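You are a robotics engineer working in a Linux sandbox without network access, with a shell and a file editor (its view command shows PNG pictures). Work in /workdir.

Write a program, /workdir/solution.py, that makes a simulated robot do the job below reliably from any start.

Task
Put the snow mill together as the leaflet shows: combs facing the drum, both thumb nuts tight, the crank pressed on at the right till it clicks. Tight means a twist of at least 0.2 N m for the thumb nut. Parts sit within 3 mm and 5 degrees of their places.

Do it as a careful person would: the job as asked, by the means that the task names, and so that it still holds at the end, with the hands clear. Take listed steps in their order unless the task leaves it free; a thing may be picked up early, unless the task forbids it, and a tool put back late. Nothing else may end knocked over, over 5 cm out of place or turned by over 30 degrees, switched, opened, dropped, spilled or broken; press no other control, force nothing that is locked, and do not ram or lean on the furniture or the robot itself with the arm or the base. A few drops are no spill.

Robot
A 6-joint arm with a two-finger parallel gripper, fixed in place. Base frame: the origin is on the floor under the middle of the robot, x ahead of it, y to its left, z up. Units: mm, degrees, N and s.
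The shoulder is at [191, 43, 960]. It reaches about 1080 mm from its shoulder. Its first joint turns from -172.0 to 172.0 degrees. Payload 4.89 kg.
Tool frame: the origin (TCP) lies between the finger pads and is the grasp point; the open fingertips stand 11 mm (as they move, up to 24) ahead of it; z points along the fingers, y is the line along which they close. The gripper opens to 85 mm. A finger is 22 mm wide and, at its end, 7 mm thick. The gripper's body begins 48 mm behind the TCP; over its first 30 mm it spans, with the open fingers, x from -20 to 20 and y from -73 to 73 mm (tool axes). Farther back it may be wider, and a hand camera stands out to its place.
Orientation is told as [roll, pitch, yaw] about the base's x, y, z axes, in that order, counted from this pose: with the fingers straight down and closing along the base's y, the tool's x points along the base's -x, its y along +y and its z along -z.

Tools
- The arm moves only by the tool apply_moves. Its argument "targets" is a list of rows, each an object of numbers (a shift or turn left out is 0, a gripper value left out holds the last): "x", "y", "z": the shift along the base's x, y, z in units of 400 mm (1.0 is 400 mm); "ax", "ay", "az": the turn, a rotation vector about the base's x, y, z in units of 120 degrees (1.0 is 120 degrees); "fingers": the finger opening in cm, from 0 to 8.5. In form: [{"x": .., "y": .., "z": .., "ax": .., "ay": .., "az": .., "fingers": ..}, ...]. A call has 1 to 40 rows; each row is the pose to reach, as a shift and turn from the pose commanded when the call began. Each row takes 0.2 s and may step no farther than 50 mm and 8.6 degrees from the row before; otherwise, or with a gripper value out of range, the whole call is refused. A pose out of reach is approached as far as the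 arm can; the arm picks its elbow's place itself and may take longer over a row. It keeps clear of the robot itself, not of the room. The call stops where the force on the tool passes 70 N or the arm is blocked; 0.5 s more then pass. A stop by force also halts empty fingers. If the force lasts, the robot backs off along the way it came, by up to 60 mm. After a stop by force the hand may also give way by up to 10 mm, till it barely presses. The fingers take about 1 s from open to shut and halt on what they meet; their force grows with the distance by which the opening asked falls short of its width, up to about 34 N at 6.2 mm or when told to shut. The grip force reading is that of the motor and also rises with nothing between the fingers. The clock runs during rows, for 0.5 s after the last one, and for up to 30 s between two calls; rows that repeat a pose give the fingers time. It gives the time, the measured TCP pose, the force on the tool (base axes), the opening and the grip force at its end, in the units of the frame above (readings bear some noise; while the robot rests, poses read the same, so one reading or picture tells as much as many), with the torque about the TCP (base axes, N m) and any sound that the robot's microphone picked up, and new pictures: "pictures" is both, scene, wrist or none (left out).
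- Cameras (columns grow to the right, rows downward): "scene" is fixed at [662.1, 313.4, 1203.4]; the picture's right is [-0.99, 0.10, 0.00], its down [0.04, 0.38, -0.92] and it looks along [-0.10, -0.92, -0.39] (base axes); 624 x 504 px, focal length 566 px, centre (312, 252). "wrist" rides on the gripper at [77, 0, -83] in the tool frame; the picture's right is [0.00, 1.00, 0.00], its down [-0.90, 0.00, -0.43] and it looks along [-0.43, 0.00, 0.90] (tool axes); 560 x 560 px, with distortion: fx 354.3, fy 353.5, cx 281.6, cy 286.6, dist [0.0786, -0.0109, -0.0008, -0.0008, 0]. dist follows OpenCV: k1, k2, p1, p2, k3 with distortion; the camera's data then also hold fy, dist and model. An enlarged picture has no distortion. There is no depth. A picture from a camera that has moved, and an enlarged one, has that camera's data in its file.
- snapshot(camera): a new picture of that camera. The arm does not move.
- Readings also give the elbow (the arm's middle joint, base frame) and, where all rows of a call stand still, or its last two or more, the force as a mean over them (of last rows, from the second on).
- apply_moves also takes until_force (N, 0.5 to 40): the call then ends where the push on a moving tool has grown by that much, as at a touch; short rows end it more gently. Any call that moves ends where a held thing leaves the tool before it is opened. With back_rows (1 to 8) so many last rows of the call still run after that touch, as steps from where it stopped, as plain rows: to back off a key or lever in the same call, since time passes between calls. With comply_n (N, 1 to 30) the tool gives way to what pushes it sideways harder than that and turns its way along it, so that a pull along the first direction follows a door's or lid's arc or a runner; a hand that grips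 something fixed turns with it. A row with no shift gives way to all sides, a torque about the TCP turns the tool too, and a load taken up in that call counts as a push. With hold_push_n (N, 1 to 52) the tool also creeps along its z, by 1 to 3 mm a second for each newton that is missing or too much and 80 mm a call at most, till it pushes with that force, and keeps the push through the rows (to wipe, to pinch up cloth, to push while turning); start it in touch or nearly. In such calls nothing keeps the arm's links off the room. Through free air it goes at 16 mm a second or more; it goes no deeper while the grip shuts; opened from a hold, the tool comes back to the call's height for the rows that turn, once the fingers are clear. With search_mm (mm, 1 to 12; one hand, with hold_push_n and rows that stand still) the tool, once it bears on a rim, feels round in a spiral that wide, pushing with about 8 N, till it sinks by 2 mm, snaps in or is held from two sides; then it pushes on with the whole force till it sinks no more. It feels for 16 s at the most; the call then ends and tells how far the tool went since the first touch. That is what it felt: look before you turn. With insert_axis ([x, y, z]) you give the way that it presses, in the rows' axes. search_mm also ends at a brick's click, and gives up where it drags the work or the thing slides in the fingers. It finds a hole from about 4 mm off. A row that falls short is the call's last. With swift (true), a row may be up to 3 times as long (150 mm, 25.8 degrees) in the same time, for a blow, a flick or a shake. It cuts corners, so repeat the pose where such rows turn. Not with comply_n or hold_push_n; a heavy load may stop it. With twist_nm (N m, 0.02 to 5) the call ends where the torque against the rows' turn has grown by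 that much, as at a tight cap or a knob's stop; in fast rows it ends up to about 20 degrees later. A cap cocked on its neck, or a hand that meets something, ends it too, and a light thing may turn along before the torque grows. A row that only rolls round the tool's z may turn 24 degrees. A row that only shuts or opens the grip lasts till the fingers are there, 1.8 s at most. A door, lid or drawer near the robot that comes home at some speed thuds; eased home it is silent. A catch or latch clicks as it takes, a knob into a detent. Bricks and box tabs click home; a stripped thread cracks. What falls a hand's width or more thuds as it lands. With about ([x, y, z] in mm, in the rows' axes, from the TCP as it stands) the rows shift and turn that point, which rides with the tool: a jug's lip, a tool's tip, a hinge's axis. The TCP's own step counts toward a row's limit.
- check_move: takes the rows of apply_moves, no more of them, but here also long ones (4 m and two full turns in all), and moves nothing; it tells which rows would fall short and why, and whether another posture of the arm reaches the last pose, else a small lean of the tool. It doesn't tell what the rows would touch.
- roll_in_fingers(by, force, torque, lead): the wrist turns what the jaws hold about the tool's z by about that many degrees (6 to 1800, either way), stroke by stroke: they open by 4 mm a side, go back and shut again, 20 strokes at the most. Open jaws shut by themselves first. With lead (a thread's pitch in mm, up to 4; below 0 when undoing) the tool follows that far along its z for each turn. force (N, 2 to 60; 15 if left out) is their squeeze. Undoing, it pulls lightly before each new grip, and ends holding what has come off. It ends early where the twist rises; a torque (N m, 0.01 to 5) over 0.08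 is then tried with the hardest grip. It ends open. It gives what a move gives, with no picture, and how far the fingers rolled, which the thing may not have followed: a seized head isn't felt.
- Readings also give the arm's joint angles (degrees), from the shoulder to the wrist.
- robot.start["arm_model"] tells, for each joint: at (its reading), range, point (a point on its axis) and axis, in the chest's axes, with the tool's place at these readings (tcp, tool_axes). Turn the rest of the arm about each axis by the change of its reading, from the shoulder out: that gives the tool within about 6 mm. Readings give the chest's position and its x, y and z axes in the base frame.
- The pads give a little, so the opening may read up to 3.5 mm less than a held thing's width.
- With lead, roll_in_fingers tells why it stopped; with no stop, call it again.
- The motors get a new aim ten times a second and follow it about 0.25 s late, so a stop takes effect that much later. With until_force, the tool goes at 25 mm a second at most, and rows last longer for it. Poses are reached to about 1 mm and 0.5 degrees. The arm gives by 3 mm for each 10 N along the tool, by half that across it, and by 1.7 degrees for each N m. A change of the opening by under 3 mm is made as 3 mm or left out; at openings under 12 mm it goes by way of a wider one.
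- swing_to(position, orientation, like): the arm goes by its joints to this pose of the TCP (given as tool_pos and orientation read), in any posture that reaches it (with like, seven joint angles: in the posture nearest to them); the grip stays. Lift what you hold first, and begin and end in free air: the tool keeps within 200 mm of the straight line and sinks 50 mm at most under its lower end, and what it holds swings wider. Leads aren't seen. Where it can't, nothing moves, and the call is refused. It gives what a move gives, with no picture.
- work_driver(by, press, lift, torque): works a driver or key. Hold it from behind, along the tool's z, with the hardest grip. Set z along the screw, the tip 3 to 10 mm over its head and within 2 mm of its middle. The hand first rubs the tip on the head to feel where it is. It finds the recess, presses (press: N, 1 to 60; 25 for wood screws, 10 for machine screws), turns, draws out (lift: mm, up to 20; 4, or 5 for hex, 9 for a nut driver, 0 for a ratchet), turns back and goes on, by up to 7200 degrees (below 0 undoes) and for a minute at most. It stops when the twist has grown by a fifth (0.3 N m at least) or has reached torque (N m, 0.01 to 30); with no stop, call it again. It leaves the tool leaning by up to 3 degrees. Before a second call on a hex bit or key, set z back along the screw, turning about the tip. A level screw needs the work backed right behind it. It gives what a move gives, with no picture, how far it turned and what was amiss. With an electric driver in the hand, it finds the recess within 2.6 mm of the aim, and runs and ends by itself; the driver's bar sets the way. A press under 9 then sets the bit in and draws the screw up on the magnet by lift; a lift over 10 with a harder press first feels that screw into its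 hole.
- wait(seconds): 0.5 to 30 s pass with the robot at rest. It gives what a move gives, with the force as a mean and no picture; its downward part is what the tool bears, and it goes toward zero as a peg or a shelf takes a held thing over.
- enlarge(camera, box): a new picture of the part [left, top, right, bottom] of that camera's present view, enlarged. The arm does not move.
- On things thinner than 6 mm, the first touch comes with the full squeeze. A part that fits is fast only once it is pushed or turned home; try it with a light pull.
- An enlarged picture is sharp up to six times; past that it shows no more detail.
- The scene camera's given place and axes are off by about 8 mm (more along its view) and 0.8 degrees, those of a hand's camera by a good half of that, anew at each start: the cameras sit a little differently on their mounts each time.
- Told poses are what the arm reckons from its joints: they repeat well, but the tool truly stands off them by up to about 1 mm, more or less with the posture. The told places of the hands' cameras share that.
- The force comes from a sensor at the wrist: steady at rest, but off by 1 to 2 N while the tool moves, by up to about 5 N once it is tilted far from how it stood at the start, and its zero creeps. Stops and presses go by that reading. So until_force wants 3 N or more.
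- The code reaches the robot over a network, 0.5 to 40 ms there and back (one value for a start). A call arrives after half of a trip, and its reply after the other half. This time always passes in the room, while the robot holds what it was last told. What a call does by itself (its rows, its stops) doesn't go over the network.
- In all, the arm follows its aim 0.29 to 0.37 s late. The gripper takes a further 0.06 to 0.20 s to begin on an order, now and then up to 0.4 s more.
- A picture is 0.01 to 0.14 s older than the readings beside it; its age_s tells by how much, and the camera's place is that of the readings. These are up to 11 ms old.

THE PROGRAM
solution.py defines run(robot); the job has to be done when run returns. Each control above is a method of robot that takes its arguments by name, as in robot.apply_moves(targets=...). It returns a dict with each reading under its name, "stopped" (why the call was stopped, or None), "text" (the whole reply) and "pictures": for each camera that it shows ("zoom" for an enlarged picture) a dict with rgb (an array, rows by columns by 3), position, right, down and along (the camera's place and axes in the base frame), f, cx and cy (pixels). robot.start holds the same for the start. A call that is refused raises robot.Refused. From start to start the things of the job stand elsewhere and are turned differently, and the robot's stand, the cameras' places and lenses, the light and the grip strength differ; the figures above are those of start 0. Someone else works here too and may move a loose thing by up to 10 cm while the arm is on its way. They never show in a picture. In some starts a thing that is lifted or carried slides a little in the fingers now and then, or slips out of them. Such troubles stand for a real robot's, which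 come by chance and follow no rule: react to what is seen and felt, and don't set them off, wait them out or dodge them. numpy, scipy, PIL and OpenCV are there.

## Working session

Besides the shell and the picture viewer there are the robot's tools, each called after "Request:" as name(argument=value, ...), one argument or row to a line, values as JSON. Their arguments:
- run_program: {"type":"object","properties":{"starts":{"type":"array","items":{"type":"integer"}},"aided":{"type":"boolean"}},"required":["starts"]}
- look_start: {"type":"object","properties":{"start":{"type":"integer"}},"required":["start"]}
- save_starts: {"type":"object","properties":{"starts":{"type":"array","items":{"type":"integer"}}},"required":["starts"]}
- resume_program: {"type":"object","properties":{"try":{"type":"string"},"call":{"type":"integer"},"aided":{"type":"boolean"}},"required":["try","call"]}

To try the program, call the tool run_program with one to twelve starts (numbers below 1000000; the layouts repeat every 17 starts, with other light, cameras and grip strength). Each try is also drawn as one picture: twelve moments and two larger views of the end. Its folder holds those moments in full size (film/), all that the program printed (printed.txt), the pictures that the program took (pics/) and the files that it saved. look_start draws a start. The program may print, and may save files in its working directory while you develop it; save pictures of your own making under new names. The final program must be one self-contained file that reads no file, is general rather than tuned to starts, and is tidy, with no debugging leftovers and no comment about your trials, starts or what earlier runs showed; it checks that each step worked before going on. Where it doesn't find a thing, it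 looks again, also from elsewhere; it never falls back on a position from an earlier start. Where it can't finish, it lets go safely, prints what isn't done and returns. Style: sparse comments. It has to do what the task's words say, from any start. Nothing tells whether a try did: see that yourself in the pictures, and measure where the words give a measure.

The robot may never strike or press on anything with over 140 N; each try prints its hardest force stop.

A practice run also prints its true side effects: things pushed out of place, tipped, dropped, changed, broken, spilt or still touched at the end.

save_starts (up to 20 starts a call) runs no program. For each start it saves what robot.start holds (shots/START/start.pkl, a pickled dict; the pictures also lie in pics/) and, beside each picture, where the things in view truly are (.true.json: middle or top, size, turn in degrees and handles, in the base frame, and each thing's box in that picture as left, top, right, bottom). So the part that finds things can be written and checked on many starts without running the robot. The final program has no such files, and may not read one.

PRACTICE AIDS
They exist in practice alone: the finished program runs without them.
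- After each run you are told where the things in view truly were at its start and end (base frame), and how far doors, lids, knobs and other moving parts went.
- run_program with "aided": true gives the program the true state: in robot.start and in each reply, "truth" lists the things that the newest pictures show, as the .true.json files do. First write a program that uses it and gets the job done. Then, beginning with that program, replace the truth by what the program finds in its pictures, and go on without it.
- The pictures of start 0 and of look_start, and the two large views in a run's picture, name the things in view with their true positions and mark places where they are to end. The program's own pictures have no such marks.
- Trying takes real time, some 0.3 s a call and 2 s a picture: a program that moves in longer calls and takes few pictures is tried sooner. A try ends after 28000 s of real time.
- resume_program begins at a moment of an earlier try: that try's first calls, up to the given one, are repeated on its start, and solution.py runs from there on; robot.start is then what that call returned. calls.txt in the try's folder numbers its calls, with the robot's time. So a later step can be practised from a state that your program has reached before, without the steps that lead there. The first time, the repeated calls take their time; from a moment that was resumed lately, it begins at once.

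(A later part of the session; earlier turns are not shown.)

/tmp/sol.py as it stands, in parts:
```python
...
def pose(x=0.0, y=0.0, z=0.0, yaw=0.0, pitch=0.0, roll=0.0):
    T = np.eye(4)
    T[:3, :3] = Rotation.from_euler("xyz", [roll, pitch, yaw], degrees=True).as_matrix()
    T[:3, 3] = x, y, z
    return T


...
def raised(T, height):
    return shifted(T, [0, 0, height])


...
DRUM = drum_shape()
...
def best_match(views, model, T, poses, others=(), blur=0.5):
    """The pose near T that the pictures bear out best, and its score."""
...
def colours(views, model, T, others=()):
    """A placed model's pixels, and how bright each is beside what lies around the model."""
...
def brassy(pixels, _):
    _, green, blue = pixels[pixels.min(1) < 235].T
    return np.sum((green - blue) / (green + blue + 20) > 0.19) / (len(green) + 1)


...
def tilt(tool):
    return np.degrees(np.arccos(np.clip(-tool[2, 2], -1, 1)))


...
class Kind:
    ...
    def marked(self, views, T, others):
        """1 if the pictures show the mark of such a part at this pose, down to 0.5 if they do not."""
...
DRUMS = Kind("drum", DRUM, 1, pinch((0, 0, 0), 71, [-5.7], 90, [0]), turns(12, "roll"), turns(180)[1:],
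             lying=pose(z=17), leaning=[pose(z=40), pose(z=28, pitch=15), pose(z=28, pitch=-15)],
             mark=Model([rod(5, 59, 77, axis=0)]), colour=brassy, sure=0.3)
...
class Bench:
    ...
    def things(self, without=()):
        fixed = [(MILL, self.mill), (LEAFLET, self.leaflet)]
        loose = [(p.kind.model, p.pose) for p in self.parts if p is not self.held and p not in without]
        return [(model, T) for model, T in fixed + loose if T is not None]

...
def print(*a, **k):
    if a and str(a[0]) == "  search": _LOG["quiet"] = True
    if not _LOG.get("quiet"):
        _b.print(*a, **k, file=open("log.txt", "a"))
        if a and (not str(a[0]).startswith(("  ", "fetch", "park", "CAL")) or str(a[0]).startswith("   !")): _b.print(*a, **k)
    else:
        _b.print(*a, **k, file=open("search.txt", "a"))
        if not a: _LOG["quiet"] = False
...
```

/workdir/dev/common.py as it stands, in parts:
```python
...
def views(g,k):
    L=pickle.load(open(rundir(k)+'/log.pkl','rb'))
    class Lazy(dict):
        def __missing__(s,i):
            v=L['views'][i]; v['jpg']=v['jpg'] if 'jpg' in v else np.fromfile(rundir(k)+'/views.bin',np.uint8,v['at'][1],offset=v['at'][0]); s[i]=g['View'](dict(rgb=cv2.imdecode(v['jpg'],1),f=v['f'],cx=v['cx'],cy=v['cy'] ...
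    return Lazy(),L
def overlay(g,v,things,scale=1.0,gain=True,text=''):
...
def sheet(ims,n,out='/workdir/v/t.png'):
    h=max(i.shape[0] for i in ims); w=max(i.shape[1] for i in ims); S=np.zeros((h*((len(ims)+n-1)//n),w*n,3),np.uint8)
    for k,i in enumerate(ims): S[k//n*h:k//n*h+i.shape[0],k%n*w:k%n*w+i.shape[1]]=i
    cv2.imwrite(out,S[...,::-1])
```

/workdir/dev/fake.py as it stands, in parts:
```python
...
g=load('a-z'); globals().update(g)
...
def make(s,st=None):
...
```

```bash
cd /workdir && ls runs/031_start83 runs/031_start83/pics | head -40; cat dev/crop.py; cat dev/common.py; cat src/d_kinds.py; cat src/b_models.py
```

```text
runs/031_start83:
calls.txt
film
film.png
log.pkl
log.txt
pics
printed.txt
search.txt
solution.py
views.bin

runs/031_start83/pics:
000_scene.json
000_scene.png
000_wrist.json
000_wrist.png
001_scene.json
001_scene.png
006_zoom.json
006_zoom.png
013_zoom.json
013_zoom.png
017_zoom.json
017_zoom.png
022_zoom.json
022_zoom.png
027_zoom.json
027_zoom.png
031_zoom.json
031_zoom.png
036_zoom.json
036_zoom.png
042_zoom.json
042_zoom.png
045_zoom.json
045_zoom.png
049_zoom.json
049_zoom.png
053_zoom.json
# crop.py RUN:view:x:y ... crops around a point of the mill frame
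from fake import *
ims=[]
for a in sys.argv[2:]:
    run,i,x,y=a.split(':'); V,L=views(g,run); v=V[int(i)]; pt=carry(L['states'][0]['mill'],[float(x),float(y),20])
    s=1.5/(v.f/np.linalg.norm(v.camera[:3,3]-pt)); im=overlay(g,v,[],s); x,y=np.clip(v.pixel(pt)*s-190,0,None).astype(int); im=im[y:y+380,x:x+380].copy(); cv2.putText(im,a[9:],(4,14),0,.45,(255,255,0)); ims.append(im)
sheet(ims,int(sys.argv[1]))
import sys,pickle,json,time,glob
def load(files='abc'):
    g={'trace':print}
    exec(compile(''.join(open(f).read() for f in sorted(glob.glob('/workdir/src/[%s]_*.py'%files))),'sol','exec'),g); return g
import numpy as np, cv2
np.set_printoptions(suppress=True,linewidth=190,precision=2)
def rundir(k):
    return sorted(glob.glob(f'/workdir/runs/*{k}'))[-1]
def views(g,k):
    L=pickle.load(open(rundir(k)+'/log.pkl','rb'))
    class Lazy(dict):
        def __missing__(s,i):
            v=L['views'][i]; v['jpg']=v['jpg'] if 'jpg' in v else np.fromfile(rundir(k)+'/views.bin',np.uint8,v['at'][1],offset=v['at'][0]); s[i]=g['View'](dict(rgb=cv2.imdecode(v['jpg'],1),f=v['f'],cx=v['cx'],cy=v['cy']),v['camera'],v['tool'],v['width']); s[i].id=i; return s[i]
    return Lazy(),L
def overlay(g,v,things,scale=1.0,gain=True,text=''):
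    im=v.rgb.astype(np.float32)
    if gain: im=255*(im/max(60,np.percentile(im,99.5))).clip(0,1)**.75
    im=cv2.resize(np.uint8(im),None,fx=scale,fy=scale,interpolation=cv2.INTER_CUBIC if scale>1 else cv2.INTER_AREA)
    for k,(m,T,*c) in enumerate(things):
        o=g['Outline'](v,m,T,hand=m not in [x[0] for x in v.hand()])
        if len(o.points):
            for p in (o.project(g['inv'](v.camera)@T)[0]+.5)*scale: im[int(p[1]),int(p[0])]=c[0] if c else (255,0,255)
    cv2.putText(im,text,(4,14),0,.45,(255,255,0)); return im
def sheet(ims,n,out='/workdir/v/t.png'):
    h=max(i.shape[0] for i in ims); w=max(i.shape[1] for i in ims); S=np.zeros((h*((len(ims)+n-1)//n),w*n,3),np.uint8)
    for k,i in enumerate(ims): S[k//n*h:k//n*h+i.shape[0],k%n*w:k%n*w+i.shape[1]]=i
    cv2.imwrite(out,S[...,::-1])


# ---------------------------------------------------------------- parts and grasps

# hold: the part's pose in the tool frame
Grasp = collections.namedtuple("Grasp", "hold width cost")
ROUND = 45, 65, 90, 115, 135, 160, 180


def turns(step, axis="yaw"):
    return [pose(**{axis: angle}) for angle in range(0, 360, step)]


def pinch(at, width, depths, yaw=0.0, leans=range(0, 43, 6), cost=0.0, flipped=0.0):
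    """Grasps from above that close along y turned by yaw, the fingertips so deep past the given point."""
    return [Grasp(inv(pose(*at, yaw + flip) @ pose(pitch=lean) @ DOWN @ pose(z=depth - fingertip(width))), width,
                  cost + extra + 1.5 * rank)
            for rank, depth in enumerate(depths) for flip, extra in ((0, 0), (180, flipped))
            for lean in sorted({*leans, *(-a for a in leans)})]


def resting(model, *attitudes):
    """The poses of a model that lies on the table at each (pitch, roll)."""
    poses = [pose(pitch=pitch, roll=roll) for pitch, roll in attitudes]
    return [raised(T, -carry(T, model.corners)[:, 2].min()) for T in poses]


def top_and_bottom(height, leans):
    """Grasps that close on the top and the bottom of a part that lies on its side."""
    return [g._replace(hold=g.hold @ pose(roll=90)) for g in pinch((0, -height / 2, 0), height, [3], 0, leans, 10)]


def block_grasps(height):
    """Grasps that move a fallen bearing or keeper, or turn it over."""
    return (pinch((0, 0, height / 2), 19.2, [3, 0], 90, ROUND, 9) + pinch((0, 0, height / 2), 32, [3, 0], 0, ROUND, 9)
            + top_and_bottom(height, (0, 25, 65, 90)))


class Kind:
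    """A sort of part. Twins are the turns that leave it the same, mimics those that nearly do.
    Fallen are the other ways it can lie, from the nearest to upright on, leaning those that need a prop.
    Its mark is the piece that tells it from look-alikes, by its colour or by its outline beside the body."""

    def __init__(self, name, model, count, grasps=(), twins=(np.eye(4),), mimics=(), period=360,
                 lying=np.eye(4), fallen=(), leaning=(), mark=None, body=None, colour=None, sure=0.4):
        self.name, self.model, self.count, self.grasps = name, model, count, grasps
        self.twins, self.mimics, self.period = twins, mimics, period
        self.lying, self.fallen, self.leaning = lying, fallen, leaning
        self.mark, self.body, self.colour, self.sure = mark or model, body, colour, sure

    def marked(self, views, T, others):
        """1 if the pictures show the mark of such a part at this pose, down to 0.5 if they do not."""
        if self.colour:
            return np.interp(self.colour(*colours(views, self.mark, T, others)), (0.05, 0.3), (0.5, 1))
        if self.body:
            _, score = best_match(views, self.mark, T, T[None], [*others, (self.body, T)], 0.8)
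            return np.interp(score, (0.1, 0.3), (0.5, 1))
        return 1.0


class Part:
    def __init__(self, kind, T):
        self.kind, self.pose, self.seated = kind, T, False


HOPPERS = Kind("hopper", HOPPER, 1, pinch((0, 0, 40), 78, [8], 90) + pinch((0, 0, 40), 78, [8], cost=1),
               turns(180), period=180, sure=0.5)
LIDS = Kind("lid", LID, 1, [g for yaw in range(0, 90, 15) for g in pinch((0, 0, 22), 21.6, [6], yaw)],
            turns(90), period=90, mark=Model(LID.solids[2:]), colour=dark, sure=0.62)
DRAWERS = Kind("drawer", DRAWER, 1,
               pinch((0, -57.5, 33), 12, [12, 6], -90, flipped=20)
               + pinch((0, -63, 36), 12, [6], -90, cost=3, flipped=20)
               + [g for yaw in (90, 180, 270)
                  for g in pinch(carry(pose(yaw=yaw), (0, -42.6, 45)), 2.8, [9], yaw, (0, 12, 24, 36), 15)],
               mimics=turns(90)[1:], mark=Model(DRAWER.solids[1:]), body=Model(DRAWER.solids[:1]), sure=0.55)
SCREENS = Kind("screen", SCREEN, 1, pinch((0, -58.5, 13), 11.2, [8, 5], -90, flipped=20), mimics=turns(90)[1:],
               mark=Model(SCREEN.solids[2:]), colour=dark, sure=0.55)
RESTS = Kind("drum rest", REST, 1, twins=turns(180), period=180, sure=0.42)
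DRUMS = Kind("drum", DRUM, 1, pinch((0, 0, 0), 71, [-5.7], 90, [0]), turns(12, "roll"), turns(180)[1:],
             lying=pose(z=17), leaning=[pose(z=40), pose(z=28, pitch=15), pose(z=28, pitch=-15)],
             mark=Model([rod(5, 59, 77, axis=0)]), colour=brassy, sure=0.3)
CRANKS = Kind("crank", CRANK, 1,
              pinch((12, 30.6, 0), 82.8, [4.5], 180, [0], flipped=20)
              + pinch((3.5, 0, 0), 22, [5], 180, (0, 10), 12) + pinch((19.6, 32, 0), 5, [5], 90, (0, 12), 12),
              lying=pose(0, 0, 10.6, 0, -2.35, -1.1), mark=Model(CRANK.solids[2:3]), colour=dark, sure=0.44)
COMBS = Kind("comb", COMB, 2,
             pinch((0, 0, 55), 4, [4, 1], 0, (0, 10, 20))
             + pinch((0, 10.5, 14), 46, [0], 90, (45, 65, 90, 115), 9)
             + pinch((0, 0, 25), 79, [4], 90, (45, 55, 85, 110), 9),
             mimics=turns(180)[1:], fallen=resting(COMB, (0, 90), (0, -110.6), (0, -90)),
             leaning=resting(COMB, (0, 62), (0, 112), (0, -62)), sure=0.4)
NUTS = Kind("thumb nut", NUT, 2,
            pinch((0, 0, 15), 27.2, [4], 0, (0, 4, 8, 16, 30)) + pinch((0, 0, 12.4), 27.2, [4, -1.5], 0, ROUND, 9)
            + top_and_bottom(19, [0]),
            turns(15), period=8, fallen=[pose(z=12.6, roll=90), pose(z=19, roll=180)], colour=brassy, sure=0.58)
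BEARINGS = Kind("bearing", BEARING, 2,
                pinch((0, 0, 9), 19.2, [4, 1], 90) + pinch((0, 0, 9), 32, [4, 1], cost=5) + block_grasps(16),
                turns(180), period=180, fallen=resting(BEARING, (90, 0), (0, 90), (0, 180)), colour=brassy, sure=0.42)
KEEPERS = Kind("keeper", KEEPER, 2,
               pinch((0, 0, 15), 19.2, [1, 0], 90) + pinch((0, 0, 15), 32, [4], cost=5) + block_grasps(19.4),
               turns(180), period=180, fallen=resting(KEEPER, (90, 0), (0, 90), (0, 180)), colour=dark, sure=0.38)
KINDS = HOPPERS, LIDS, DRAWERS, SCREENS, RESTS, DRUMS, CRANKS, COMBS, NUTS, BEARINGS, KEEPERS


# ---------------------------------------------------------------- the kit
# Each part is drawn as it sits in the mill: x to the right, y to the back, z up.

TABLE = 740.0
SIDES = (1, -1)
OPEN = 85.0
STUD = np.array([38.2, 78.4])


def mill_shape():
    parts = [box(-74, 74, -94, 63.8, 0, 5.8, weight=0.5), box(-46.7, 46.7, 44.7, 49.5, 5.8, 72, weight=0.5)]
    for s in SIDES:
        parts += [box(-40.2, 40.2, s * 34, s * 46, 70.7, 120), box(s * 40.2, s * 52.1, -46, 46, 70.7, 84),
                  box(s * 46.7, s * 53.7, -49.5, 49.5, 5.8, 72, weight=0.5),
                  box(s * 25.8, s * 50.7, s * 46, s * 90.5, 109.3, 120, weight=0.4),
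                  rod(2.95, 120, 134.6, s * STUD), box(s * 41, s * 46, -62.1, 44.7, 60.7, 66.4, weight=0.5)]
        for t in SIDES:
            parts += [box(s * 40.2, s * 52.1, t * 12.7, t * 46, 84, 120),
                      box(s * 36.2, s * 40.2, t * 24.6, t * 28.4, 70.7, 116.9, weight=0.3)]
    return Model(parts, 2.5)


def block_shape(height, groove_up):
    """A bearing or a keeper: an H that straddles the wall, with a groove for the shaft."""
    def level(outline):
        return [(y, z if groove_up else height - z) for y, z in outline]

    def wing(t, y):
        return [(t * 5.4, 0), (t * (y - 1), 0), (t * y, 1), (t * y, height - 1),
                (t * (y - 1), height), (t * 5.4, height)]

    floor = height - (5.25 if groove_up else 4.3)
    parts = [Prism(level([(-2.7, 0), (2.7, 0), (2.7, floor), (-2.7, floor)]), -9.6, 9.6, 0)]
    for t in SIDES:
        parts += [Prism(level([(t * 2.7, 0), (t * 5.4, 0), (t * 5.4, floor + 2.6), (t * 2.7, floor)]), -9.6, 9.6, 0),
                  Prism(wing(t, 12.1), -6.6, 6.6, 0)]
        parts += [Prism(wing(t, 16), s * 6.6, s * 9.6, 0) for s in SIDES]
    return Model(parts, 1.0)


def comb_shape():
    tooth = [(2, 0), (17, 0), (17, 19.9), (2, 35.9)]
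    return Model([box(-39.5, 39.5, -2, 2, 0, 41), box(-12, 12, -2, 2, 41, 59.9)]
                 + [Prism(tooth, x - 2, x + 2, 0) for x in (-21, -7, 7, 21)], 1.5)


def hopper_shape():
    parts = []
    for s in SIDES:
        parts += [box(-39, 39, s * 36.3, s * 39, 3.4, 49.7), box(s * 36.3, s * 39, -36.3, 36.3, 3.4, 49.7),
                  box(s * 36.3, s * 56.2, -46, 46, 0, 3.4), box(-36.3, 36.3, s * 36.3, s * 46, 0, 3.4),
                  box(s * 25.1, s * 51.2, s * 46, s * 91.3, 0, 3.4), rod(4, 0, 3.4, s * STUD, hollow=True)]
    return Model(parts, 2.5)


def drum_shape():
    return Model([rod(5, -59.4, 77.3, axis=0), rod(11, -35.5, 35.5, axis=0)]
                 + [rod(16.5, x - 2, x + 2, axis=0, weight=0.15) for x in (-28, -14, 0, 14, 28)], 1.5)


def rest_shape():
    parts = [box(-56, 56, -20, 20, 0, 5)]
    for s in SIDES:
        parts += [box(s * 41.3, s * 51.1, -6.2, 6.2, 5, 28)]
        parts += [box(s * 41.3, s * 51.1, t * 6.2, t * 18, 5, 35) for t in SIDES]
    return Model(parts)


MILL = mill_shape()
TOWER = Model(MILL.solids[1:], 20)
BEARING = block_shape(16.0, True)
KEEPER = block_shape(19.4, False)
COMB = comb_shape()
HOPPER = hopper_shape()
DRUM = drum_shape()
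REST = rest_shape()
DRAWER = Model([Prism(bevelled(-44, 44, -44, 44, 4), 0, 51.6, smooth=True),
                Prism(bevelled(-41.2, 41.2, -41.2, 41.2, 3), 0, 51.6, hollow=True),
                box(-6, 6, -63.6, -44, 13.3, 44.8, weight=0.6)], 2.5)
DRAWER_WALLS = Model([box(-44, 44, s * 41.2, s * 44, 0, 51.6) for s in SIDES]
                     + [box(s * 41.2, s * 44, -44, 44, 0, 51.6) for s in SIDES] + DRAWER.solids[1:], 2.5)
SCREEN = Model([box(-44.4, 44.4, -44.4, 44.4, 0, 2.7), box(-19.9, 19.9, -54.5, -44.4, 0, 2.7),
                box(-5.6, 5.6, -68.5, -48.6, 0, 21.7, weight=0.5)], 2.5)
NUT = Model([rod(13.6, 5.8, 19), rod(8, 0, 5.8, weight=0), rod(3.3, 0, 19, hollow=True, weight=2)], 1.0)
LID = Model([box(-41, 41, -41, 41, 8.4, 11), box(-35, 35, -35, 35, 0, 8.4, weight=0.3),
             rod(10.8, 11, 31.5, weight=0.5)], 2.5)
CRANK = Model([rod(11, 0, 23, axis=0), box(17.1, 22.1, 0, 71.8, -6.8, 6.8),
               rod(10.9, 29, 56.5, (64.6, 0), 0, weight=0.4), rod(6.5, 22.1, 59.5, (64.6, 0), 0, weight=0)], 1.5)
LEAFLET = Model([Prism([(0, 0), (164.5, 262.5), (165.5, 262), (1, -0.5)], -209.5, 209.5, 0)], 6.0)


def fingertip(width):
    """How far the fingertips stand ahead of the TCP at this opening."""
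    return np.sqrt(57.15 ** 2 - (width / 2 - 5.25) ** 2) - 32.9


@functools.lru_cache(maxsize=None)
def gripper_shape(width):
    y, tip = width / 2, fingertip(width)
    elbow = (58 + 0.14 * width, -68 - 0.27 * width)
    pad = [(-11, tip - 37.5), (11, tip - 37.5), (11, tip - 2.7), (8.5, tip), (-8.5, tip), (-11, tip - 2.7)]
    parts = [box(-20, 20, -42, 42, -100, -48, weight=0), rod(39, -200, -100, weight=0),
             box(-58, -30, -15, 15, -126, -81, weight=0),
             Prism([(38, -135), (98, -116), (88, -82), (64, -93), (38, -118)], -15, 15, 1, weight=0, clear=True)]
    for s in SIDES:
        link = [(y - 1, tip - 37.5), (y + 16, tip - 36), (y + 33, tip - 46), (elbow[0] + 6, elbow[1]),
                (elbow[0], elbow[1] - 8), (8, -80)]
        parts += [Prism(pad, s * y, s * (y + 6.6), 1),
                  box(-8, 8, s * (y + 6.6), s * (y + 13.5), tip - 38, tip - 6.5, weight=0),
                  Prism([(s * a, b) for a, b in link], -19.5, 19.5, 0, weight=0)]
    return Model(parts, 3.0)


def gripper(width):
    return gripper_shape(round(min(float(width), OPEN) * 5) / 5)
```

```bash
cd /workdir/dev && cat > t1.py <<'E'
from fake import *
V,L=views(g,'031_start83')
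print(len(L['views']))
mill=L['states'][0]['mill']
ims=[]
for i in range(53,58):
    v=V[i]; s=560/max(v.rgb.shape[:2])
    ims.append(overlay(g,v,[(g['DRUM'],mill@pose(0,0,100))] if i>53 else [],s,text=str(i)))
sheet(ims,3)
E
./py t1.py; cat ../runs/031_start83/calls.txt | sed -n 395,412p | cut -c1-200
```

```text
104
395 599.1 s apply_moves
396 600.0 s apply_moves
397 600.8 s apply_moves
398 602.4 s apply_moves
399 603.8 s apply_moves
400 604.6 s apply_moves
401 605.1 s check_move
402 610.0 s apply_moves
403 611.0 s wait
404 611.0 s enlarge
405 612.5 s apply_moves
406 613.0 s check_move
407 614.8 s apply_moves
408 615.9 s wait
409 615.9 s enlarge
410 616.6 s check_move
411 618.6 s apply_moves
412 619.6 s wait
```

View /workdir/v/t.png

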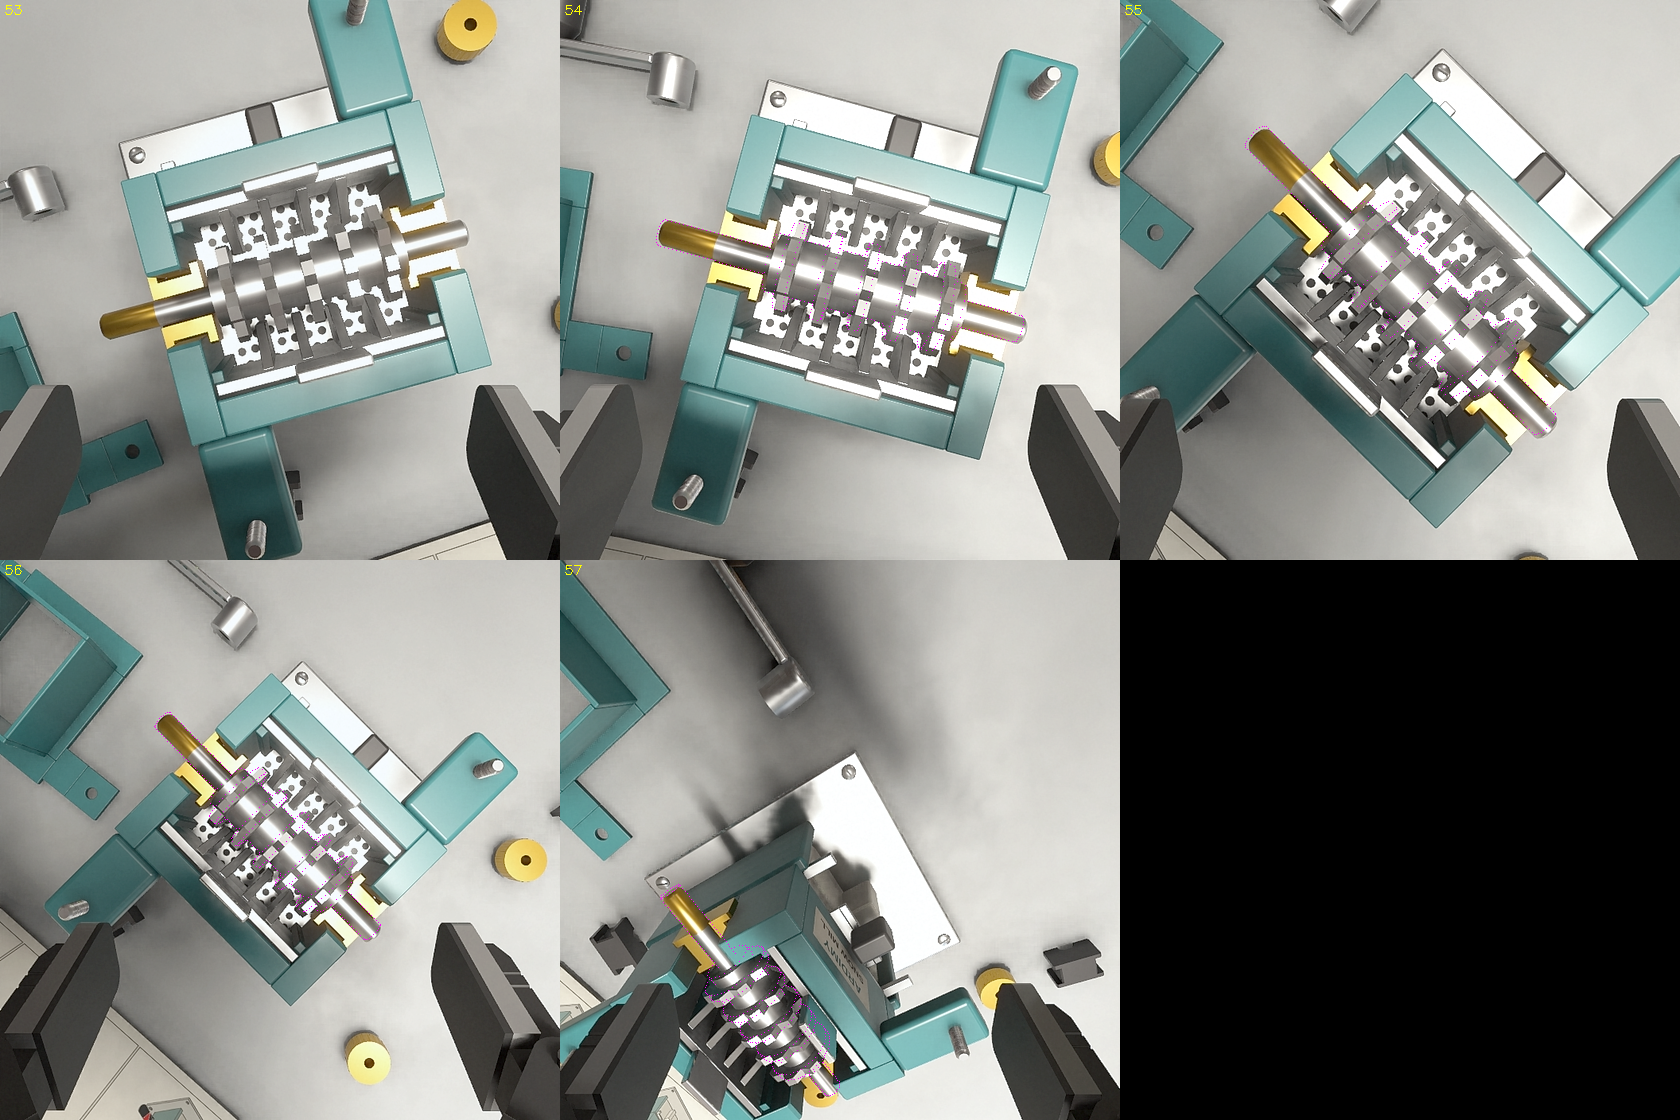

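```bash
cd /workdir && grep -h "confirm drum" runs/02[5-9]*/log.txt runs/03*/log.txt | awk '{print $(NF-1),$NF}' | sort -k2 -n | tr '\n' ';'; echo; for k in bearing comb keeper hopper "thumb nut" lid crank; do echo -n "$k: "; grep -h "confirm $k" runs/02[7-9]*/log.txt runs/03*/log.txt | awk '{print $NF}' | sort -n | awk '{a[NR]=$1} END{print NR, a[1],a[2],a[3],a[4],a[5],a[int(NR/10)],a[int(NR/2)]}'; done; cat src/c_vision.py
```

```text
0.69 0.21;0.66 0.22;0.67 0.22;0.78 0.31;0.78 0.31;0.63 0.32;0.79 0.33;0.77 0.34;0.63 0.35;0.69 0.35;0.77 0.35;0.73 0.36;0.83 0.36;0.86 0.36;0.76 0.37;0.77 0.37;0.78 0.37;0.79 0.37;0.8 0.37;0.81 0.37;0.82 0.37;0.87 0.37;0.68 0.38;0.76 0.38;0.78 0.38;0.72 0.39;0.76 0.39;0.81 0.39;0.81 0.39;0.82 0.39;0.82 0.39;0.84 0.39;0.73 0.4;0.8 0.4;0.81 0.4;0.82 0.4;0.85 0.4;0.73 0.41;0.78 0.41;0.83 0.41;0.8 0.42;0.81 0.42;0.85 0.43;0.79 0.46;
bearing: 68 0.37 0.37 0.39 0.39 0.39 0.4 0.47
comb: 67 0.41 0.45 0.46 0.47 0.48 0.48 0.55
keeper: 66 0.21 0.23 0.29 0.44 0.44 0.45 0.53
hopper: 29 0.53 0.61 0.62 0.71 0.74 0.61 0.79
thumb nut: 64 0.04 0.04 0.06 0.1 0.11 0.12 0.81
lid: 29 0.75 0.81 0.82 0.83 0.83 0.81 0.86
crank: 26 0.49 0.49 0.54 0.55 0.56 0.49 0.59


# ---------------------------------------------------------------- vision

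class View:
    """An undistorted picture, with the camera's pose and, for the hand camera, the tool's."""

    def __init__(self, picture, camera, tool=None, width=None):
        self.rgb = np.ascontiguousarray(picture["rgb"])
        self.f, self.centre = picture["f"], np.array([picture["cx"], picture["cy"]]) - 0.5
        self.camera, self.tool, self.width = camera, tool, width
        self.size = np.array(self.rgb.shape[1::-1])
        self.image = cv2.GaussianBlur(self.rgb.astype(np.float32), (0, 0), 0.8)
        steps = np.linalg.norm(np.diff(self.image, axis=1), axis=2)
        self.grain, self.fields = max(0.6, float(np.median(steps[steps > 0.05]))), {}

    def project(self, local):
        return local[..., :2] / np.maximum(local[..., 2:], 1.0) * self.f + self.centre

    def pixel(self, points):
        return self.project(carry(inv(self.camera), points))

    def inside(self, pixels, border=4):
        return np.all((pixels >= border) & (pixels < self.size - border - 1), axis=-1)

    def shows(self, model, T):
        return self.inside(self.pixel(carry(T, model.frame[::16]))).any()

    def hand(self):
        return [] if self.tool is None else [(gripper(self.width), self.tool)]

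    def mask(self, things):
        """The pixels that these (model, pose) pairs cover."""
        mask = np.zeros(self.rgb.shape[:2], np.uint8)
        for model, T in things:
            for solid in model.solids:
                local = carry(inv(self.camera) @ T, solid.corners)
                if local[:, 2].min() > 8:
                    cv2.fillConvexPoly(mask, cv2.convexHull(np.int32(self.project(local).round())), 1)
        return mask

    def field(self, shrink, blur):
        """The direction field, in hundredths."""
        if (shrink, blur) not in self.fields:
            small = cv2.resize(self.image, None, fx=1 / shrink, fy=1 / shrink, interpolation=cv2.INTER_AREA)
            if shrink > 1:
                small = cv2.GaussianBlur(small, (0, 0), 0.7)
            field = cv2.resize(direction_field(small, 2.5 * self.grain, blur), tuple(self.size))
            self.fields[shrink, blur] = np.int8(np.round(100 * field))
        return self.fields[shrink, blur]

    def nearest_edges(self, pixels, normals, radius):
        """For each pixel, the offset along its normal to the likeliest edge, and that edge's weight."""
        stride = 0.5 if radius < 8 else 1.0
        offsets = np.arange(-radius - 2, radius + 2.01, stride)
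        along = normals[:, ::-1] * [-1, 1]
        at = (pixels[:, None, None] + offsets[:, None, None] * normals[:, None, None]
              + np.arange(-2, 3)[:, None] * along[:, None, None]).reshape(len(pixels), -1, 2)
        strip = cv2.remap(self.image, at.astype(np.float32), None, cv2.INTER_LINEAR, borderMode=cv2.BORDER_REPLICATE)
        strip = strip.reshape(len(pixels), len(offsets), 5, 3).mean(2)
        slope = np.linalg.norm(strip[:, 2:] - strip[:, :-2], axis=2) / (2 * stride)
        left, mid, right, offsets = slope[:, :-2], slope[:, 1:-1], slope[:, 2:], offsets[2:-2]
        strength = mid / (mid + 5 * self.grain) * ((mid > left) & (mid >= right) & (mid > 1.6 * self.grain))
        best = np.arange(len(pixels)), np.argmax(strength * np.exp(-1.4 * (offsets / radius) ** 2), axis=1)
        bend = np.minimum(left[best] - 2 * mid[best] + right[best], -1e-6)
        return offsets[best[1]] + np.clip(0.5 * (left - right)[best] / bend, -1, 1) * stride, strength[best]


def direction_field(image, floor, blur):
    """Edge directions as doubled-angle vectors, near 1 long on any clear edge."""
    gx, gy = (cv2.Sobel(image, cv2.CV_32F, k, 1 - k, scale=0.125) for k in (1, 0))
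    xx, yy, xy = (cv2.transform(a * b, np.ones((1, 3))) for a, b in ((gx, gx), (gy, gy), (gx, gy)))
    return cv2.GaussianBlur(np.dstack([xx - yy, 2 * xy]) / (xx + yy + floor ** 2)[..., None], (0, 0), blur)


class Outline:
    """The edges of a model that a view should show, given the things that may hide them."""

    def __init__(self, view, model, T, others=(), hand=True, border=4):
        eye = view.camera[:3, 3]
        index = model.showing(carry(inv(T), eye))
        world = carry(T, model.points[index])
        keep = view.inside(view.pixel(world), border)
        keep &= np.abs(np.sum(unit(eye - world) * (model.tangents[index] @ T[:3, :3].T), 1)) < 0.97
        sight = unit(carry(T, model.middle) - eye)
        for other, O in list(others) + (view.hand() if hand else []):
            if np.linalg.norm(cross(carry(O, other.middle) - eye, sight)) < other.radius + model.radius:
                keep[keep] = ~other.hides(carry(inv(O), world[keep]), carry(inv(O), eye), slack=0.2)
        index = index[keep]
        self.view, self.points = view, model.points[index]
        self.tangents, self.weights = model.tangents[index], model.weights[index]
        self.scale = view.f / np.linalg.norm(carry(T, model.middle) - eye)

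    def project(self, local, pick=slice(None)):
        """Pixels and edge normals for one model-to-camera transform, or for a stack of them."""
        turn, shift = np.swapaxes(local[..., :3, :3], -1, -2), local[..., None, :3, 3]
        pixels = self.view.project(self.points[pick] @ turn + shift)
        ahead = self.view.project((self.points[pick] + 0.1 * self.tangents[pick]) @ turn + shift)
        return pixels, unit(ahead - pixels)[..., ::-1] * [-1, 1]

    def match(self, poses, blur):
        """Weighted sum of the edge evidence for each of a stack of poses."""
        pick = slice(None, None, 1 + len(self.points) // 160)
        pixels, n = self.project(inv(self.view.camera) @ poses, pick)
        col, row = np.moveaxis(np.clip(pixels.round().astype(int), 0, self.view.size - 1), -1, 0)
        shrink = max(1, round(self.scale / 2.2))
        field = self.view.field(shrink, max(0.7, round(blur * self.scale / shrink * 2) / 2))[row, col] / 100
        evidence = field[..., 0] * (n[..., 0] ** 2 - n[..., 1] ** 2) + field[..., 1] * 2 * n[..., 0] * n[..., 1]
        return evidence * self.view.inside(pixels) @ self.weights[pick] * pick.step


def grid(*axes):
    """Twists on a grid; each axis is (index, reach, step)."""
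    twists = np.zeros((1, 6))
    for index, reach, step in axes:
        values = np.arange(-round(reach / step), round(reach / step) + 1) * step
        twists = (twists[:, None] + values[:, None] * np.eye(6)[index]).reshape(-1, 6)
    stack = np.tile(np.eye(4), (len(twists), 1, 1))
    stack[:, :3, :3] = Rotation.from_rotvec(twists[:, 3:], degrees=True).as_matrix()
    stack[:, :3, 3] = twists[:, :3]
    return stack


def best_match(views, model, T, poses, others=(), blur=0.5):
    """The pose near T that the pictures bear out best, and its score."""
    outlines = [o for o in (Outline(v, model, T, others) for v in views if v.shows(model, T)) if len(o.points)]
    if not outlines:
        return T, 0.0
    seen = max(sum(o.weights.sum() for o in outlines), 0.12 * model.weights.sum())
    scores = sum(o.match(poses, blur) for o in outlines) / seen
    return poses[np.argmax(scores)], float(scores.max())


def adjust(outlines, place, sigma, reaches):
    """Robust least squares on edge distances. place(x) gives each outline's model-to-camera transform."""
    sigma = np.maximum(np.array(sigma, float), 1e-4)
    x, support = np.zeros(len(sigma)), 0.0
    live = [k for k, o in enumerate(outlines) if len(o.points)]
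    for reach in reaches if live else ():
        now, nudged = place(x), [place(x + 0.01 * e) for e in np.eye(len(x))]
        rows = []
        for k in live:
            o = outlines[k]
            pixels, normals = o.project(now[k])
            radius = int(reach * o.scale + 2)
            miss, strength = o.view.nearest_edges(pixels, normals, radius)
            moved = o.project(np.array([n[k] for n in nudged]))[0]
            slopes = np.sum((moved - pixels) * normals, 2).T / 0.01
            noise = np.full(len(miss), 0.5 + 0.08 * o.scale)
            rows.append(np.c_[miss, strength, o.weights, noise, np.full(len(miss), radius), slopes])
        rows = np.vstack(rows)
        (miss, strength, length, noise, radius), J = rows[:, :5].T, rows[:, 5:]
        step = np.zeros(len(x))
        for k in range(7):
            error = miss - J @ step
            w = strength * length / 6 / noise ** 2 / (1 + (error / np.maximum(noise, radius / (1.5 + k))) ** 2) ** 2
            step = np.linalg.solve(J.T @ (J * w[:, None]) + np.diag(sigma ** -2), J.T @ (w * miss) - x / sigma ** 2)
        x = x + step
        support = np.sum(length * ((np.abs(miss - J @ step) < 1.5 * noise) & (strength > 0))) / length.sum()
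    return x, float(support)


def refine(views, model, T, sigma, others=(), reaches=(1.5, 0.8, 0.4, 0.2), axes=None):
    """Fits a model's pose. sigma gives its freedom along and about the axes (default: level, at its middle)."""
    if axes is None:
        axes = pose(*carry(T, model.middle))
    rest, views = inv(axes) @ T, [v for v in views if v.shows(model, T)]
    outlines = [Outline(v, model, T, others) for v in views]
    eyes = [inv(v.camera) @ axes for v in views]
    x, support = adjust(outlines, lambda x: [e @ twist(x) @ rest for e in eyes], sigma, reaches)
    return axes @ twist(x) @ rest, support


def placed(model, lying, x, y, z, yaw):
    """The pose of a model that lies as given, with its middle over a point."""
    return pose(x, y, z, yaw) @ pose(*-carry(lying, model.middle)[:2]) @ lying


class TableMap:
    """Pictures laid onto level planes over a patch of the table, for finding shapes at any place and turn."""

    STEP, BINS, MARGIN = 2.0, 12, 60

    def __init__(self, views, origin, xs, ys, others=()):
        self.views, self.origin, self.corner = views, origin, np.array([xs[0], ys[0]])
        self.size = tuple(int(2 * (high - low) / self.STEP) for low, high in (xs, ys))
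        self.clear = [1 - cv2.dilate(v.mask(list(others) + v.hand()), np.ones((7, 7))) for v in views]
        self.levels = {}

    def laid(self, height):
        """Each picture on the plane at this height, with a mask of where it shows that plane."""
        for view, clear in zip(self.views, self.clear):
            A = inv(view.camera) @ self.origin @ pose(*self.corner, height)
            K = np.array([[view.f, 0, view.centre[0]], [0, view.f, view.centre[1]], [0, 0, 1]])
            H = K @ np.c_[A[:3, :2] * self.STEP / 2, A[:3, 3]]
            size, flags = self.size, cv2.WARP_INVERSE_MAP | cv2.INTER_LINEAR
            seen = cv2.erode(cv2.warpPerspective(clear, H, size, flags=flags), np.ones((5, 5)))
            yield view, cv2.warpPerspective(view.image, H, size, flags=flags), seen.astype(np.float32)

    def level(self, height):
        if height not in self.levels:
            total, count = 0.0, 0.35
            for view, image, seen in self.laid(height):
                total = total + direction_field(image, 3.5 * view.grain, 0.8)[::2, ::2] * seen[::2, ::2, None]
                count = count + seen[::2, ::2]
            field = np.pad(total / count[..., None], ((self.MARGIN,) * 2,) * 2 + ((0, 0),))
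            angles = np.arange(self.BINS) * 2 * np.pi / self.BINS
            self.levels[height] = [np.int8(field @ np.float32([np.cos(a), np.sin(a)]) * 100) for a in angles]
        return self.levels[height]

    def find(self, model, lying, period, count):
        """The likeliest poses of a model that lies as given and looks the same after each period of turn."""
        index = model.showing(carry(inv(lying), [0.3, 0.2, 3000]))
        points, along = carry(lying, model.points[index]), model.tangents[index] @ lying[:3, :3].T
        share = np.cumsum(model.weights[index] * (np.hypot(*along[:, :2].T) > 0.6))
        pick = np.searchsorted(share, (np.arange(90) + 0.5) / 90 * share[-1])
        points, along = points[pick], along[pick]
        centre = carry(lying, model.middle) * [1, 1, 0]
        planes = [self.level(int(round(z / 4)) * 4) for z in points[:, 2]]
        rows, cols = np.array(planes[0][0].shape) - 2 * self.MARGIN
        yaws = np.linspace(0, period, int(np.ceil(period / np.clip(170 / model.radius, 2.5, 8))), endpoint=False)
        peaks = []
        for sector in np.array_split(yaws, max(1, period // 90)):
            best, turn = np.full((rows, cols), -30000, np.int16), np.zeros((rows, cols), np.float32)
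            for yaw in sector:
                cells = np.int32(np.round(carry(pose(yaw=yaw), points - centre)[:, :2] / self.STEP)) + self.MARGIN
                bins = np.round((np.degrees(np.arctan2(along[:, 1], along[:, 0])) + yaw + 90) / 180 * self.BINS)
                score = np.zeros((rows, cols), np.int16)
                for plane, (c, r), b in zip(planes, cells, np.int32(bins) % self.BINS):
                    score += plane[b][r:r + rows, c:c + cols]
                turn[score > best] = yaw
                best = np.maximum(best, score)
            r, c = np.nonzero((best == ndimage.maximum_filter(best, 7)) & (best > 700))
            peaks += zip(best[r, c], self.corner[0] + self.STEP * c, self.corner[1] + self.STEP * r, turn[r, c])
        peaks.sort(reverse=True)
        return [self.origin @ placed(model, lying, x, y, 0, yaw) for _, x, y, yaw in peaks[:count]]


def teal(rgb):
    hue, saturation, value = np.moveaxis(cv2.cvtColor(cv2.GaussianBlur(rgb, (0, 0), 1), cv2.COLOR_RGB2HSV), -1, 0)
    return (hue > 76) & (hue < 100) & (saturation > 75) & (value > 14)


def colours(views, model, T, others=()):
    """A placed model's pixels, and how bright each is beside what lies around the model."""
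    pixels, shades = [np.zeros((0, 3))], [np.zeros(0)]
    for view in views:
        own, hidden = view.mask([(model, T)]), view.mask(view.hand())
        ring = cv2.dilate(own, np.ones((31, 31))) > (own | hidden)
        for other, O in others:
            if np.linalg.norm(carry(O, other.middle) - view.camera[:3, 3]) < np.linalg.norm((T - view.camera)[:3, 3]):
                hidden |= view.mask([(other, O)])
        if ring.any():
            pixels.append(view.image[own > hidden])
            shades.append(pixels[-1].sum(1) / (np.percentile(view.image[ring].sum(1), 70) + 1))
    return np.vstack(pixels), np.concatenate(shades)


def brassy(pixels, _):
    _, green, blue = pixels[pixels.min(1) < 235].T
    return np.sum((green - blue) / (green + blue + 20) > 0.19) / (len(green) + 1)


def dark(pixels, shades):
    return np.sum(shades < 0.62) / (len(shades) + 1) - brassy(pixels, shades)


def around(model, T, poses):
    """T moved by each of these motions about the model's middle."""
    middle = pose(*carry(T, model.middle))
    return middle @ poses @ inv(middle) @ T


def propped(views, model, T, others):
    """The pose near T of a part that may lie askew on something."""
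    for search, blur in ((grid((0, 4, 2), (1, 4, 2), (2, 10, 2)), 1.2), (grid((3, 20, 4), (4, 20, 4), (5, 8, 4)), 1.0),
                         (grid((0, 2, 1), (1, 2, 1), (2, 3, 1)), 0.8), (grid((3, 6, 2), (4, 6, 2), (5, 4, 2)), 0.6)):
        T = best_match(views, model, T, around(model, T, search), others, blur)[0]
    return refine(views, model, T, [1.5, 1.5, 2, 3, 3, 3], others)[0]


def sighting(view, model, T):
    """Where a model stands by this one picture, however the camera may be off."""
    axes = shifted(view.camera, carry(T, model.middle) - view.camera[:3, 3])
    for search, blur in ((grid((0, 16, 2), (1, 16, 2), (2, 16, 4)), 1.5),
                         (grid((0, 2, 1), (1, 2, 1), (2, 4, 2), (5, 2, 1)), 0.6)):
        T = best_match([view], model, T, axes @ search @ inv(axes) @ T, blur=blur)[0]
    return refine([view], model, T, [2, 2, 3, 0.8, 0.8, 0.8], reaches=(2, 1.5, 1, 0.6, 0.3), axes=axes)


def calibration(views, pads, mill, mount):
    """The mill's pose and the hand camera's mount that suit pictures of the mill and of the finger pads."""
    def remount(mount):
        for view in views + pads:
            view.camera = view.tool @ mount

    def misfit(x):
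        goal = carry(mill @ twist(x[6:]), marks)
        misses = [(carry(tool @ mount @ twist(x[:6]) @ T, marks) - goal) * support ** 2 for tool, T, support in seen]
        return np.r_[np.ravel(misses), x / [4, 4, 4, 0.8, 0.8, 0.8, 8, 8, 10, 0.12, 0.12, 1.5]]

    def place(x):
        eye, moved = inv(mount @ twist(x[:6])), mill @ twist(x[6:12])
        return ([eye @ inv(view.tool) @ shifted(moved, play) for view, play in zip(views, x[13:].reshape(-1, 3))]
                + [eye @ np.diag([1, 1 + x[12] / 100, 1, 1])] * len(pads))

    def pad_outlines():
        return [Outline(view, gripper(view.width), view.tool, hand=False) for view in pads]

    marks = MILL.corners[::25]
    seen = [(view.tool, inv(view.camera) @ T, support) for view in views for T, support in [sighting(view, MILL, mill)]]
    x = optimize.least_squares(misfit, np.zeros(12), loss="soft_l1").x
    mount, mill = mount @ twist(x[:6]), mill @ twist(x[6:])
    remount(mount)
    # Turning about the vertical leaves the camera's height open: the pads settle it.
    lifts = grid((2, 16, 0.5))
    lift = lifts[np.argmax(sum(o.match(o.view.tool @ lifts, 0.4) for o in pad_outlines()))]
    mount, mill = inv(lift) @ mount, lift @ mill
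    for reaches in ((1.5, 1, 0.7), (0.7, 0.4, 0.2)):
        remount(mount)
        sigma = [2, 2, 2, 0.5, 0.5, 0.5, 2, 2, 2, 0.1, 0.1, 0.5, 0.5] + [0.2] * 3 * len(views)
        x, support = adjust([Outline(view, MILL, mill) for view in views] + pad_outlines(), place, sigma, reaches)
        mount, mill = mount @ twist(x[:6]), mill @ twist(x[6:12])
    return mill, mount, support
```

```bash
cd /workdir/dev && sed -n 1,60p fake.py && cat hooks.py
```

```text
# geometry-only stand-in for the robot
from common import *
g=load('a-z'); globals().update(g)
import os
mills=pickle.load(open('/workdir/dev/mills.pkl','rb'))
NAMES={'snow screen':SCREENS,'snow drawer':DRAWERS,'brass bearing':BEARINGS,'bearing keeper':KEEPERS,'steel comb':COMBS,'toothed drum':DRUMS,'mill hopper':HOPPERS,'hopper lid':LIDS,'thumb nut':NUTS,'mill crank':CRANKS,'drum rest':RESTS}
LEAF={4:(-42,167,2.3),1:(0,209,0),0:(-7,201,-1),2:(-100,137,-8),3:(-58,198,-1),6:(0,209,0),7:(-68,209,0),12:(14,194,-1.5),13:(-101,147,3),15:(72,164,3.7)}
STATES=pickle.load(open('/workdir/dev/states.pkl','rb')) if os.path.exists('/workdir/dev/states.pkl') else {}
def make(s,st=None):
    class R: start=pickle.load(open(f'/workdir/shots/{s%17}/start.pkl','rb'))
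    j=Job(R); st=st or STATES.get(s)
    if st:
        j.mill,j.leaflet=st['mill'],st['leaflet']
        for n,T,z in st['parts']: j.parts.append(Part(next(k for k in KINDS if k.name==n),T)); j.parts[-1].seated=z
    else:
        j.mill=mills[s].copy(); j.mill[2,3]=740
        j.mill=pose(*j.mill[:3,3],heading(j.mill))
        x,y,a=LEAF.get(s,(0,209,0)); j.leaflet=j.mill@pose(x,y,0,a)
        for n,T in truth(s):
            k=NAMES[n]
            if k is CRANKS: T=shifted(T,[0,0,-10.6])@k.lying
            if not any(p.kind is k and gap(p.pose,T)[0]<5 for p in j.parts): j.parts.append(Part(k,T))
        if not any(p.kind is RESTS for p in j.parts):
            for p in list(j.parts):
                if p.kind is DRUMS: j.parts.append(Part(RESTS,raised(p.pose,-33)))
    j.ground=st['ground'] if st else cv2.convexHull(np.float32([carry(inv(j.mill),p.pose[:3,3])[:2] for p in j.parts]))
    j.reserved=[(RUNWAY,j.mill),(CRANK_ROOM,j.mill)]
    return j
def stub(j):
    a=j.arm; n=[0]
    def follow(poses,step=40,turn=7,**k):
        for T in poses: assert j.kin.reaches(T,0),('unreachable',j.kin.solve(T).spare,j.kin.solve(T).roll)
        a.tool=poses[-1]; a.sounds='snap'
        if 'twist_nm' in k: n[0]+=1; a.reply=dict(stopped='torque' if n[0]%4>1 else None,moment=0); return n[0]%4<2
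        return True
    def grip(w):
        a.width=max(0,min(w,85))
        if getattr(j,'want',None) and w<j.want-5: a.width=j.want; j.want=None
        if w==0 and sys._getframe(1).f_code.co_name=='tighten': a.width=25
    a.follow=follow; a.grip=grip; a.can_pass=lambda p:True; a.rest=lambda *x:None
    j.close_up=lambda *x:None; j.locate=lambda *x:True; j.regard=lambda:None; j.mill_here=lambda:j.mill; j.scene=lambda:None
    pick=j.pick
    def p2(plan): j.want=plan.grasp.width; pick(plan)
    j.pick=p2
    def offset(part,seat,axis=2,move=False): j.inspect(part.kind.model,j.mill@seat,j.things([part]),move); return np.eye(4)
    j.offset=offset
    class V:
        def shows(s,*a): return False
    j.close_up=lambda *x:V()
    push=j.push
    j.push=lambda *x: push(*x)*0
    j.find_again=lambda p:None
    feel=a.feel
    a.feel=lambda T,*x: feel(raised(T,5),*x) and False if sys._getframe(1).f_code.co_name=='drag' and x[0]==4 else feel(T,*x)
    a.tool=shifted(DOWN,carry(j.mill,[0,-100,300])); a.width=85
    return j
def trial(j,label,first=0):
    import io,contextlib,traceback
    t=time.time(); out=io.StringIO(); ok=True
    with contextlib.redirect_stdout(out):


# ---- dev hooks
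import sys as _sys, pickle as _pickle, time as _time, traceback as _tb, builtins as _b
np.set_printoptions(suppress=True, linewidth=200, precision=2)
_LOG = {"views": [], "fits": [], "states": [], "calls": 0}
def print(*a, **k):
    if a and str(a[0]) == "  search": _LOG["quiet"] = True
    if not _LOG.get("quiet"):
        _b.print(*a, **k, file=open("log.txt", "a"))
        if a and (not str(a[0]).startswith(("  ", "fetch", "park", "CAL")) or str(a[0]).startswith("   !")): _b.print(*a, **k)
    else:
        _b.print(*a, **k, file=open("search.txt", "a"))
        if not a: _LOG["quiet"] = False
def trace(*a): print(*a)
def _put(b):
    with open("views.bin", "ab") as f: at = f.tell(); f.write(b.tobytes())
    return at, len(b)
_View = View.__init__
def _init(self, picture, camera, tool=None, width=None):
    _View(self, picture, camera, tool, width)
    self.id = len(_LOG["views"])
    _LOG["views"].append(dict(at=_put(cv2.imencode(".png", self.rgb)[1]), f=picture["f"], cx=picture["cx"], cy=picture["cy"], camera=camera, tool=tool, width=width))
View.__init__ = _init
_refine = refine
def refine(views, model, T, *a, **k):
    out = _refine(views, model, T, *a, **k)
    name = next((n for n, v in globals().items() if v is model), None)
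    _LOG["fits"].append(([(v.id, v.camera) for v in views], name, T, out[0], out[1]))
    return out
class _Count:
    def __init__(self, robot): self._r = robot
    def __getattr__(self, n):
        v = getattr(self._r, n)
        if n in ("start", "Refused"): return v
        def f(*a, **k):
            _LOG["calls"] += 1
            try: r = v(*a, **k)
            except self._r.Refused as e: _LOG["said"] = "refused " + str(e); print("   ~ refused", n, str(e)[:200]); raise
            if n == "check_move": _LOG["said"] = r["text"].replace("\n", " ")
            return r
        return f
_run = run
def run(robot):
    t = _time.process_time()
    try:
        _run(_Count(robot))
    except Exception:
        e = _sys.exc_info(); print("FAILED", repr(e[1]), [(f.name, f.lineno) for f in _tb.extract_tb(e[2])][1:])
    finally:
        print("cpu", round(_time.process_time() - t))
        _pickle.dump(_LOG, open("log.pkl", "wb"))
def _finit(self, *a):
    Exception.__init__(self, *a); print("   !", *a, f"(call {_LOG['calls']}, view {len(_LOG['views'])})")
Failed.__init__ = _finit
_note = Arm.note
def _nnote(self, reply):
    skip = ("text", "time_s", "tool_pos", "orientation", "force", "moment", "width", "grip_force", "joint angles", "elbow", "pictures", "mean force", "chest position", "chest axes", "arm_model", "truth", "joints allow a turn about the tool's z of")
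    extra = {k: v for k, v in reply.items() if k not in skip and v and not k.startswith("stopped in") and "changed by as much as was asked" not in str(v)}
    if extra: print("   ~", reply["time_s"], _LOG["calls"], str(extra)[:300])
    return _note(self, reply)
Arm.note = _nnote
_cp = Arm.can_pass
def _ncp(self, poses):
    ok = _cp(self, poses)
    if not ok: print("   cannot pass", _LOG["calls"], _LOG.get("said", "")[:400])
    return ok
Arm.can_pass = _ncp
_attempt = Job.attempt
def _nattempt(self, step, *a):
    if self.mill is not None and self.parts:
        _LOG["states"].append(dict(call=_LOG["calls"], mill=self.mill, leaflet=self.leaflet, mount=self.arm.mount, ground=self.ground,
                                   parts=[(p.kind.name, p.pose, p.seated) for p in self.parts]))
        print("  == step", len(_LOG["states"]) - 1, "call", _LOG["calls"], "view", len(_LOG["views"]))
    return _attempt(self, step, *a)
Job.attempt = _nattempt
```

```bash
cd /workdir/dev && cat > t1.py <<'E'
from fake import *
V,L=views(g,'031_start83')
st=L['states'][6]
j=make(83,st)
j.parts=[p for p in j.parts if p.kind is not DRUMS]
T=j.mill@pose(0,0,100); others=j.things()
for i in range(53,58):
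    v=V[i]
    for dz in (0,-10):
        U=raised(T,dz)
        px,sh=colours([v],DRUMS.mark,U,others)
        print(i,dz,round(best_match([v],DRUM,U,U[None],others)[1],2),DRUMS.marked([v],U,others),len(px),brassy(px,sh), round(tilt(v.camera),1))
    print([round(best_match([v],DRUM,T,raised(T,dz)[None],others,.7)[1],2) for dz in range(-14,15,2)])
E
./py t1.py
```

```text
53 0 0.33 1.0 1549 0.8309677419354838 0.6
53 -10 0.17 1.0 1415 0.863314447592068 0.6
[0.31, 0.32, 0.33, 0.32, 0.31, 0.31, 0.3, 0.3, 0.31, 0.32, 0.31, 0.27, 0.21, 0.19, 0.15]
54 0 0.35 1.0 1555 0.8354755784061697 0.4
54 -10 0.18 1.0 1423 0.8574453069865914 0.4
[0.3, 0.32, 0.33, 0.32, 0.32, 0.32, 0.33, 0.33, 0.32, 0.32, 0.29, 0.25, 0.22, 0.17, 0.14]
55 0 0.28 1.0 1872 0.8403630539241858 0.2
55 -10 0.17 1.0 1690 0.8775267538644471 0.2
[0.31, 0.33, 0.33, 0.31, 0.28, 0.27, 0.26, 0.26, 0.29, 0.29, 0.28, 0.24, 0.18, 0.13, 0.11]
56 0 0.38 1.0 1014 0.8364532019704434 0.5
56 -10 0.2 1.0 942 0.7942735949098622 0.5
[0.27, 0.28, 0.27, 0.28, 0.3, 0.32, 0.34, 0.35, 0.37, 0.37, 0.35, 0.31, 0.26, 0.21, 0.19]
57 0 0.18 1.0 976 0.7737973387922211 25.6
57 -10 0.04 1.0 1008 0.4093161546085233 25.6
[0.04, 0.03, 0.04, 0.02, 0.07, 0.15, 0.18, 0.18, 0.16, 0.05, 0.0, -0.02, -0.04, -0.03, -0.02]
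```

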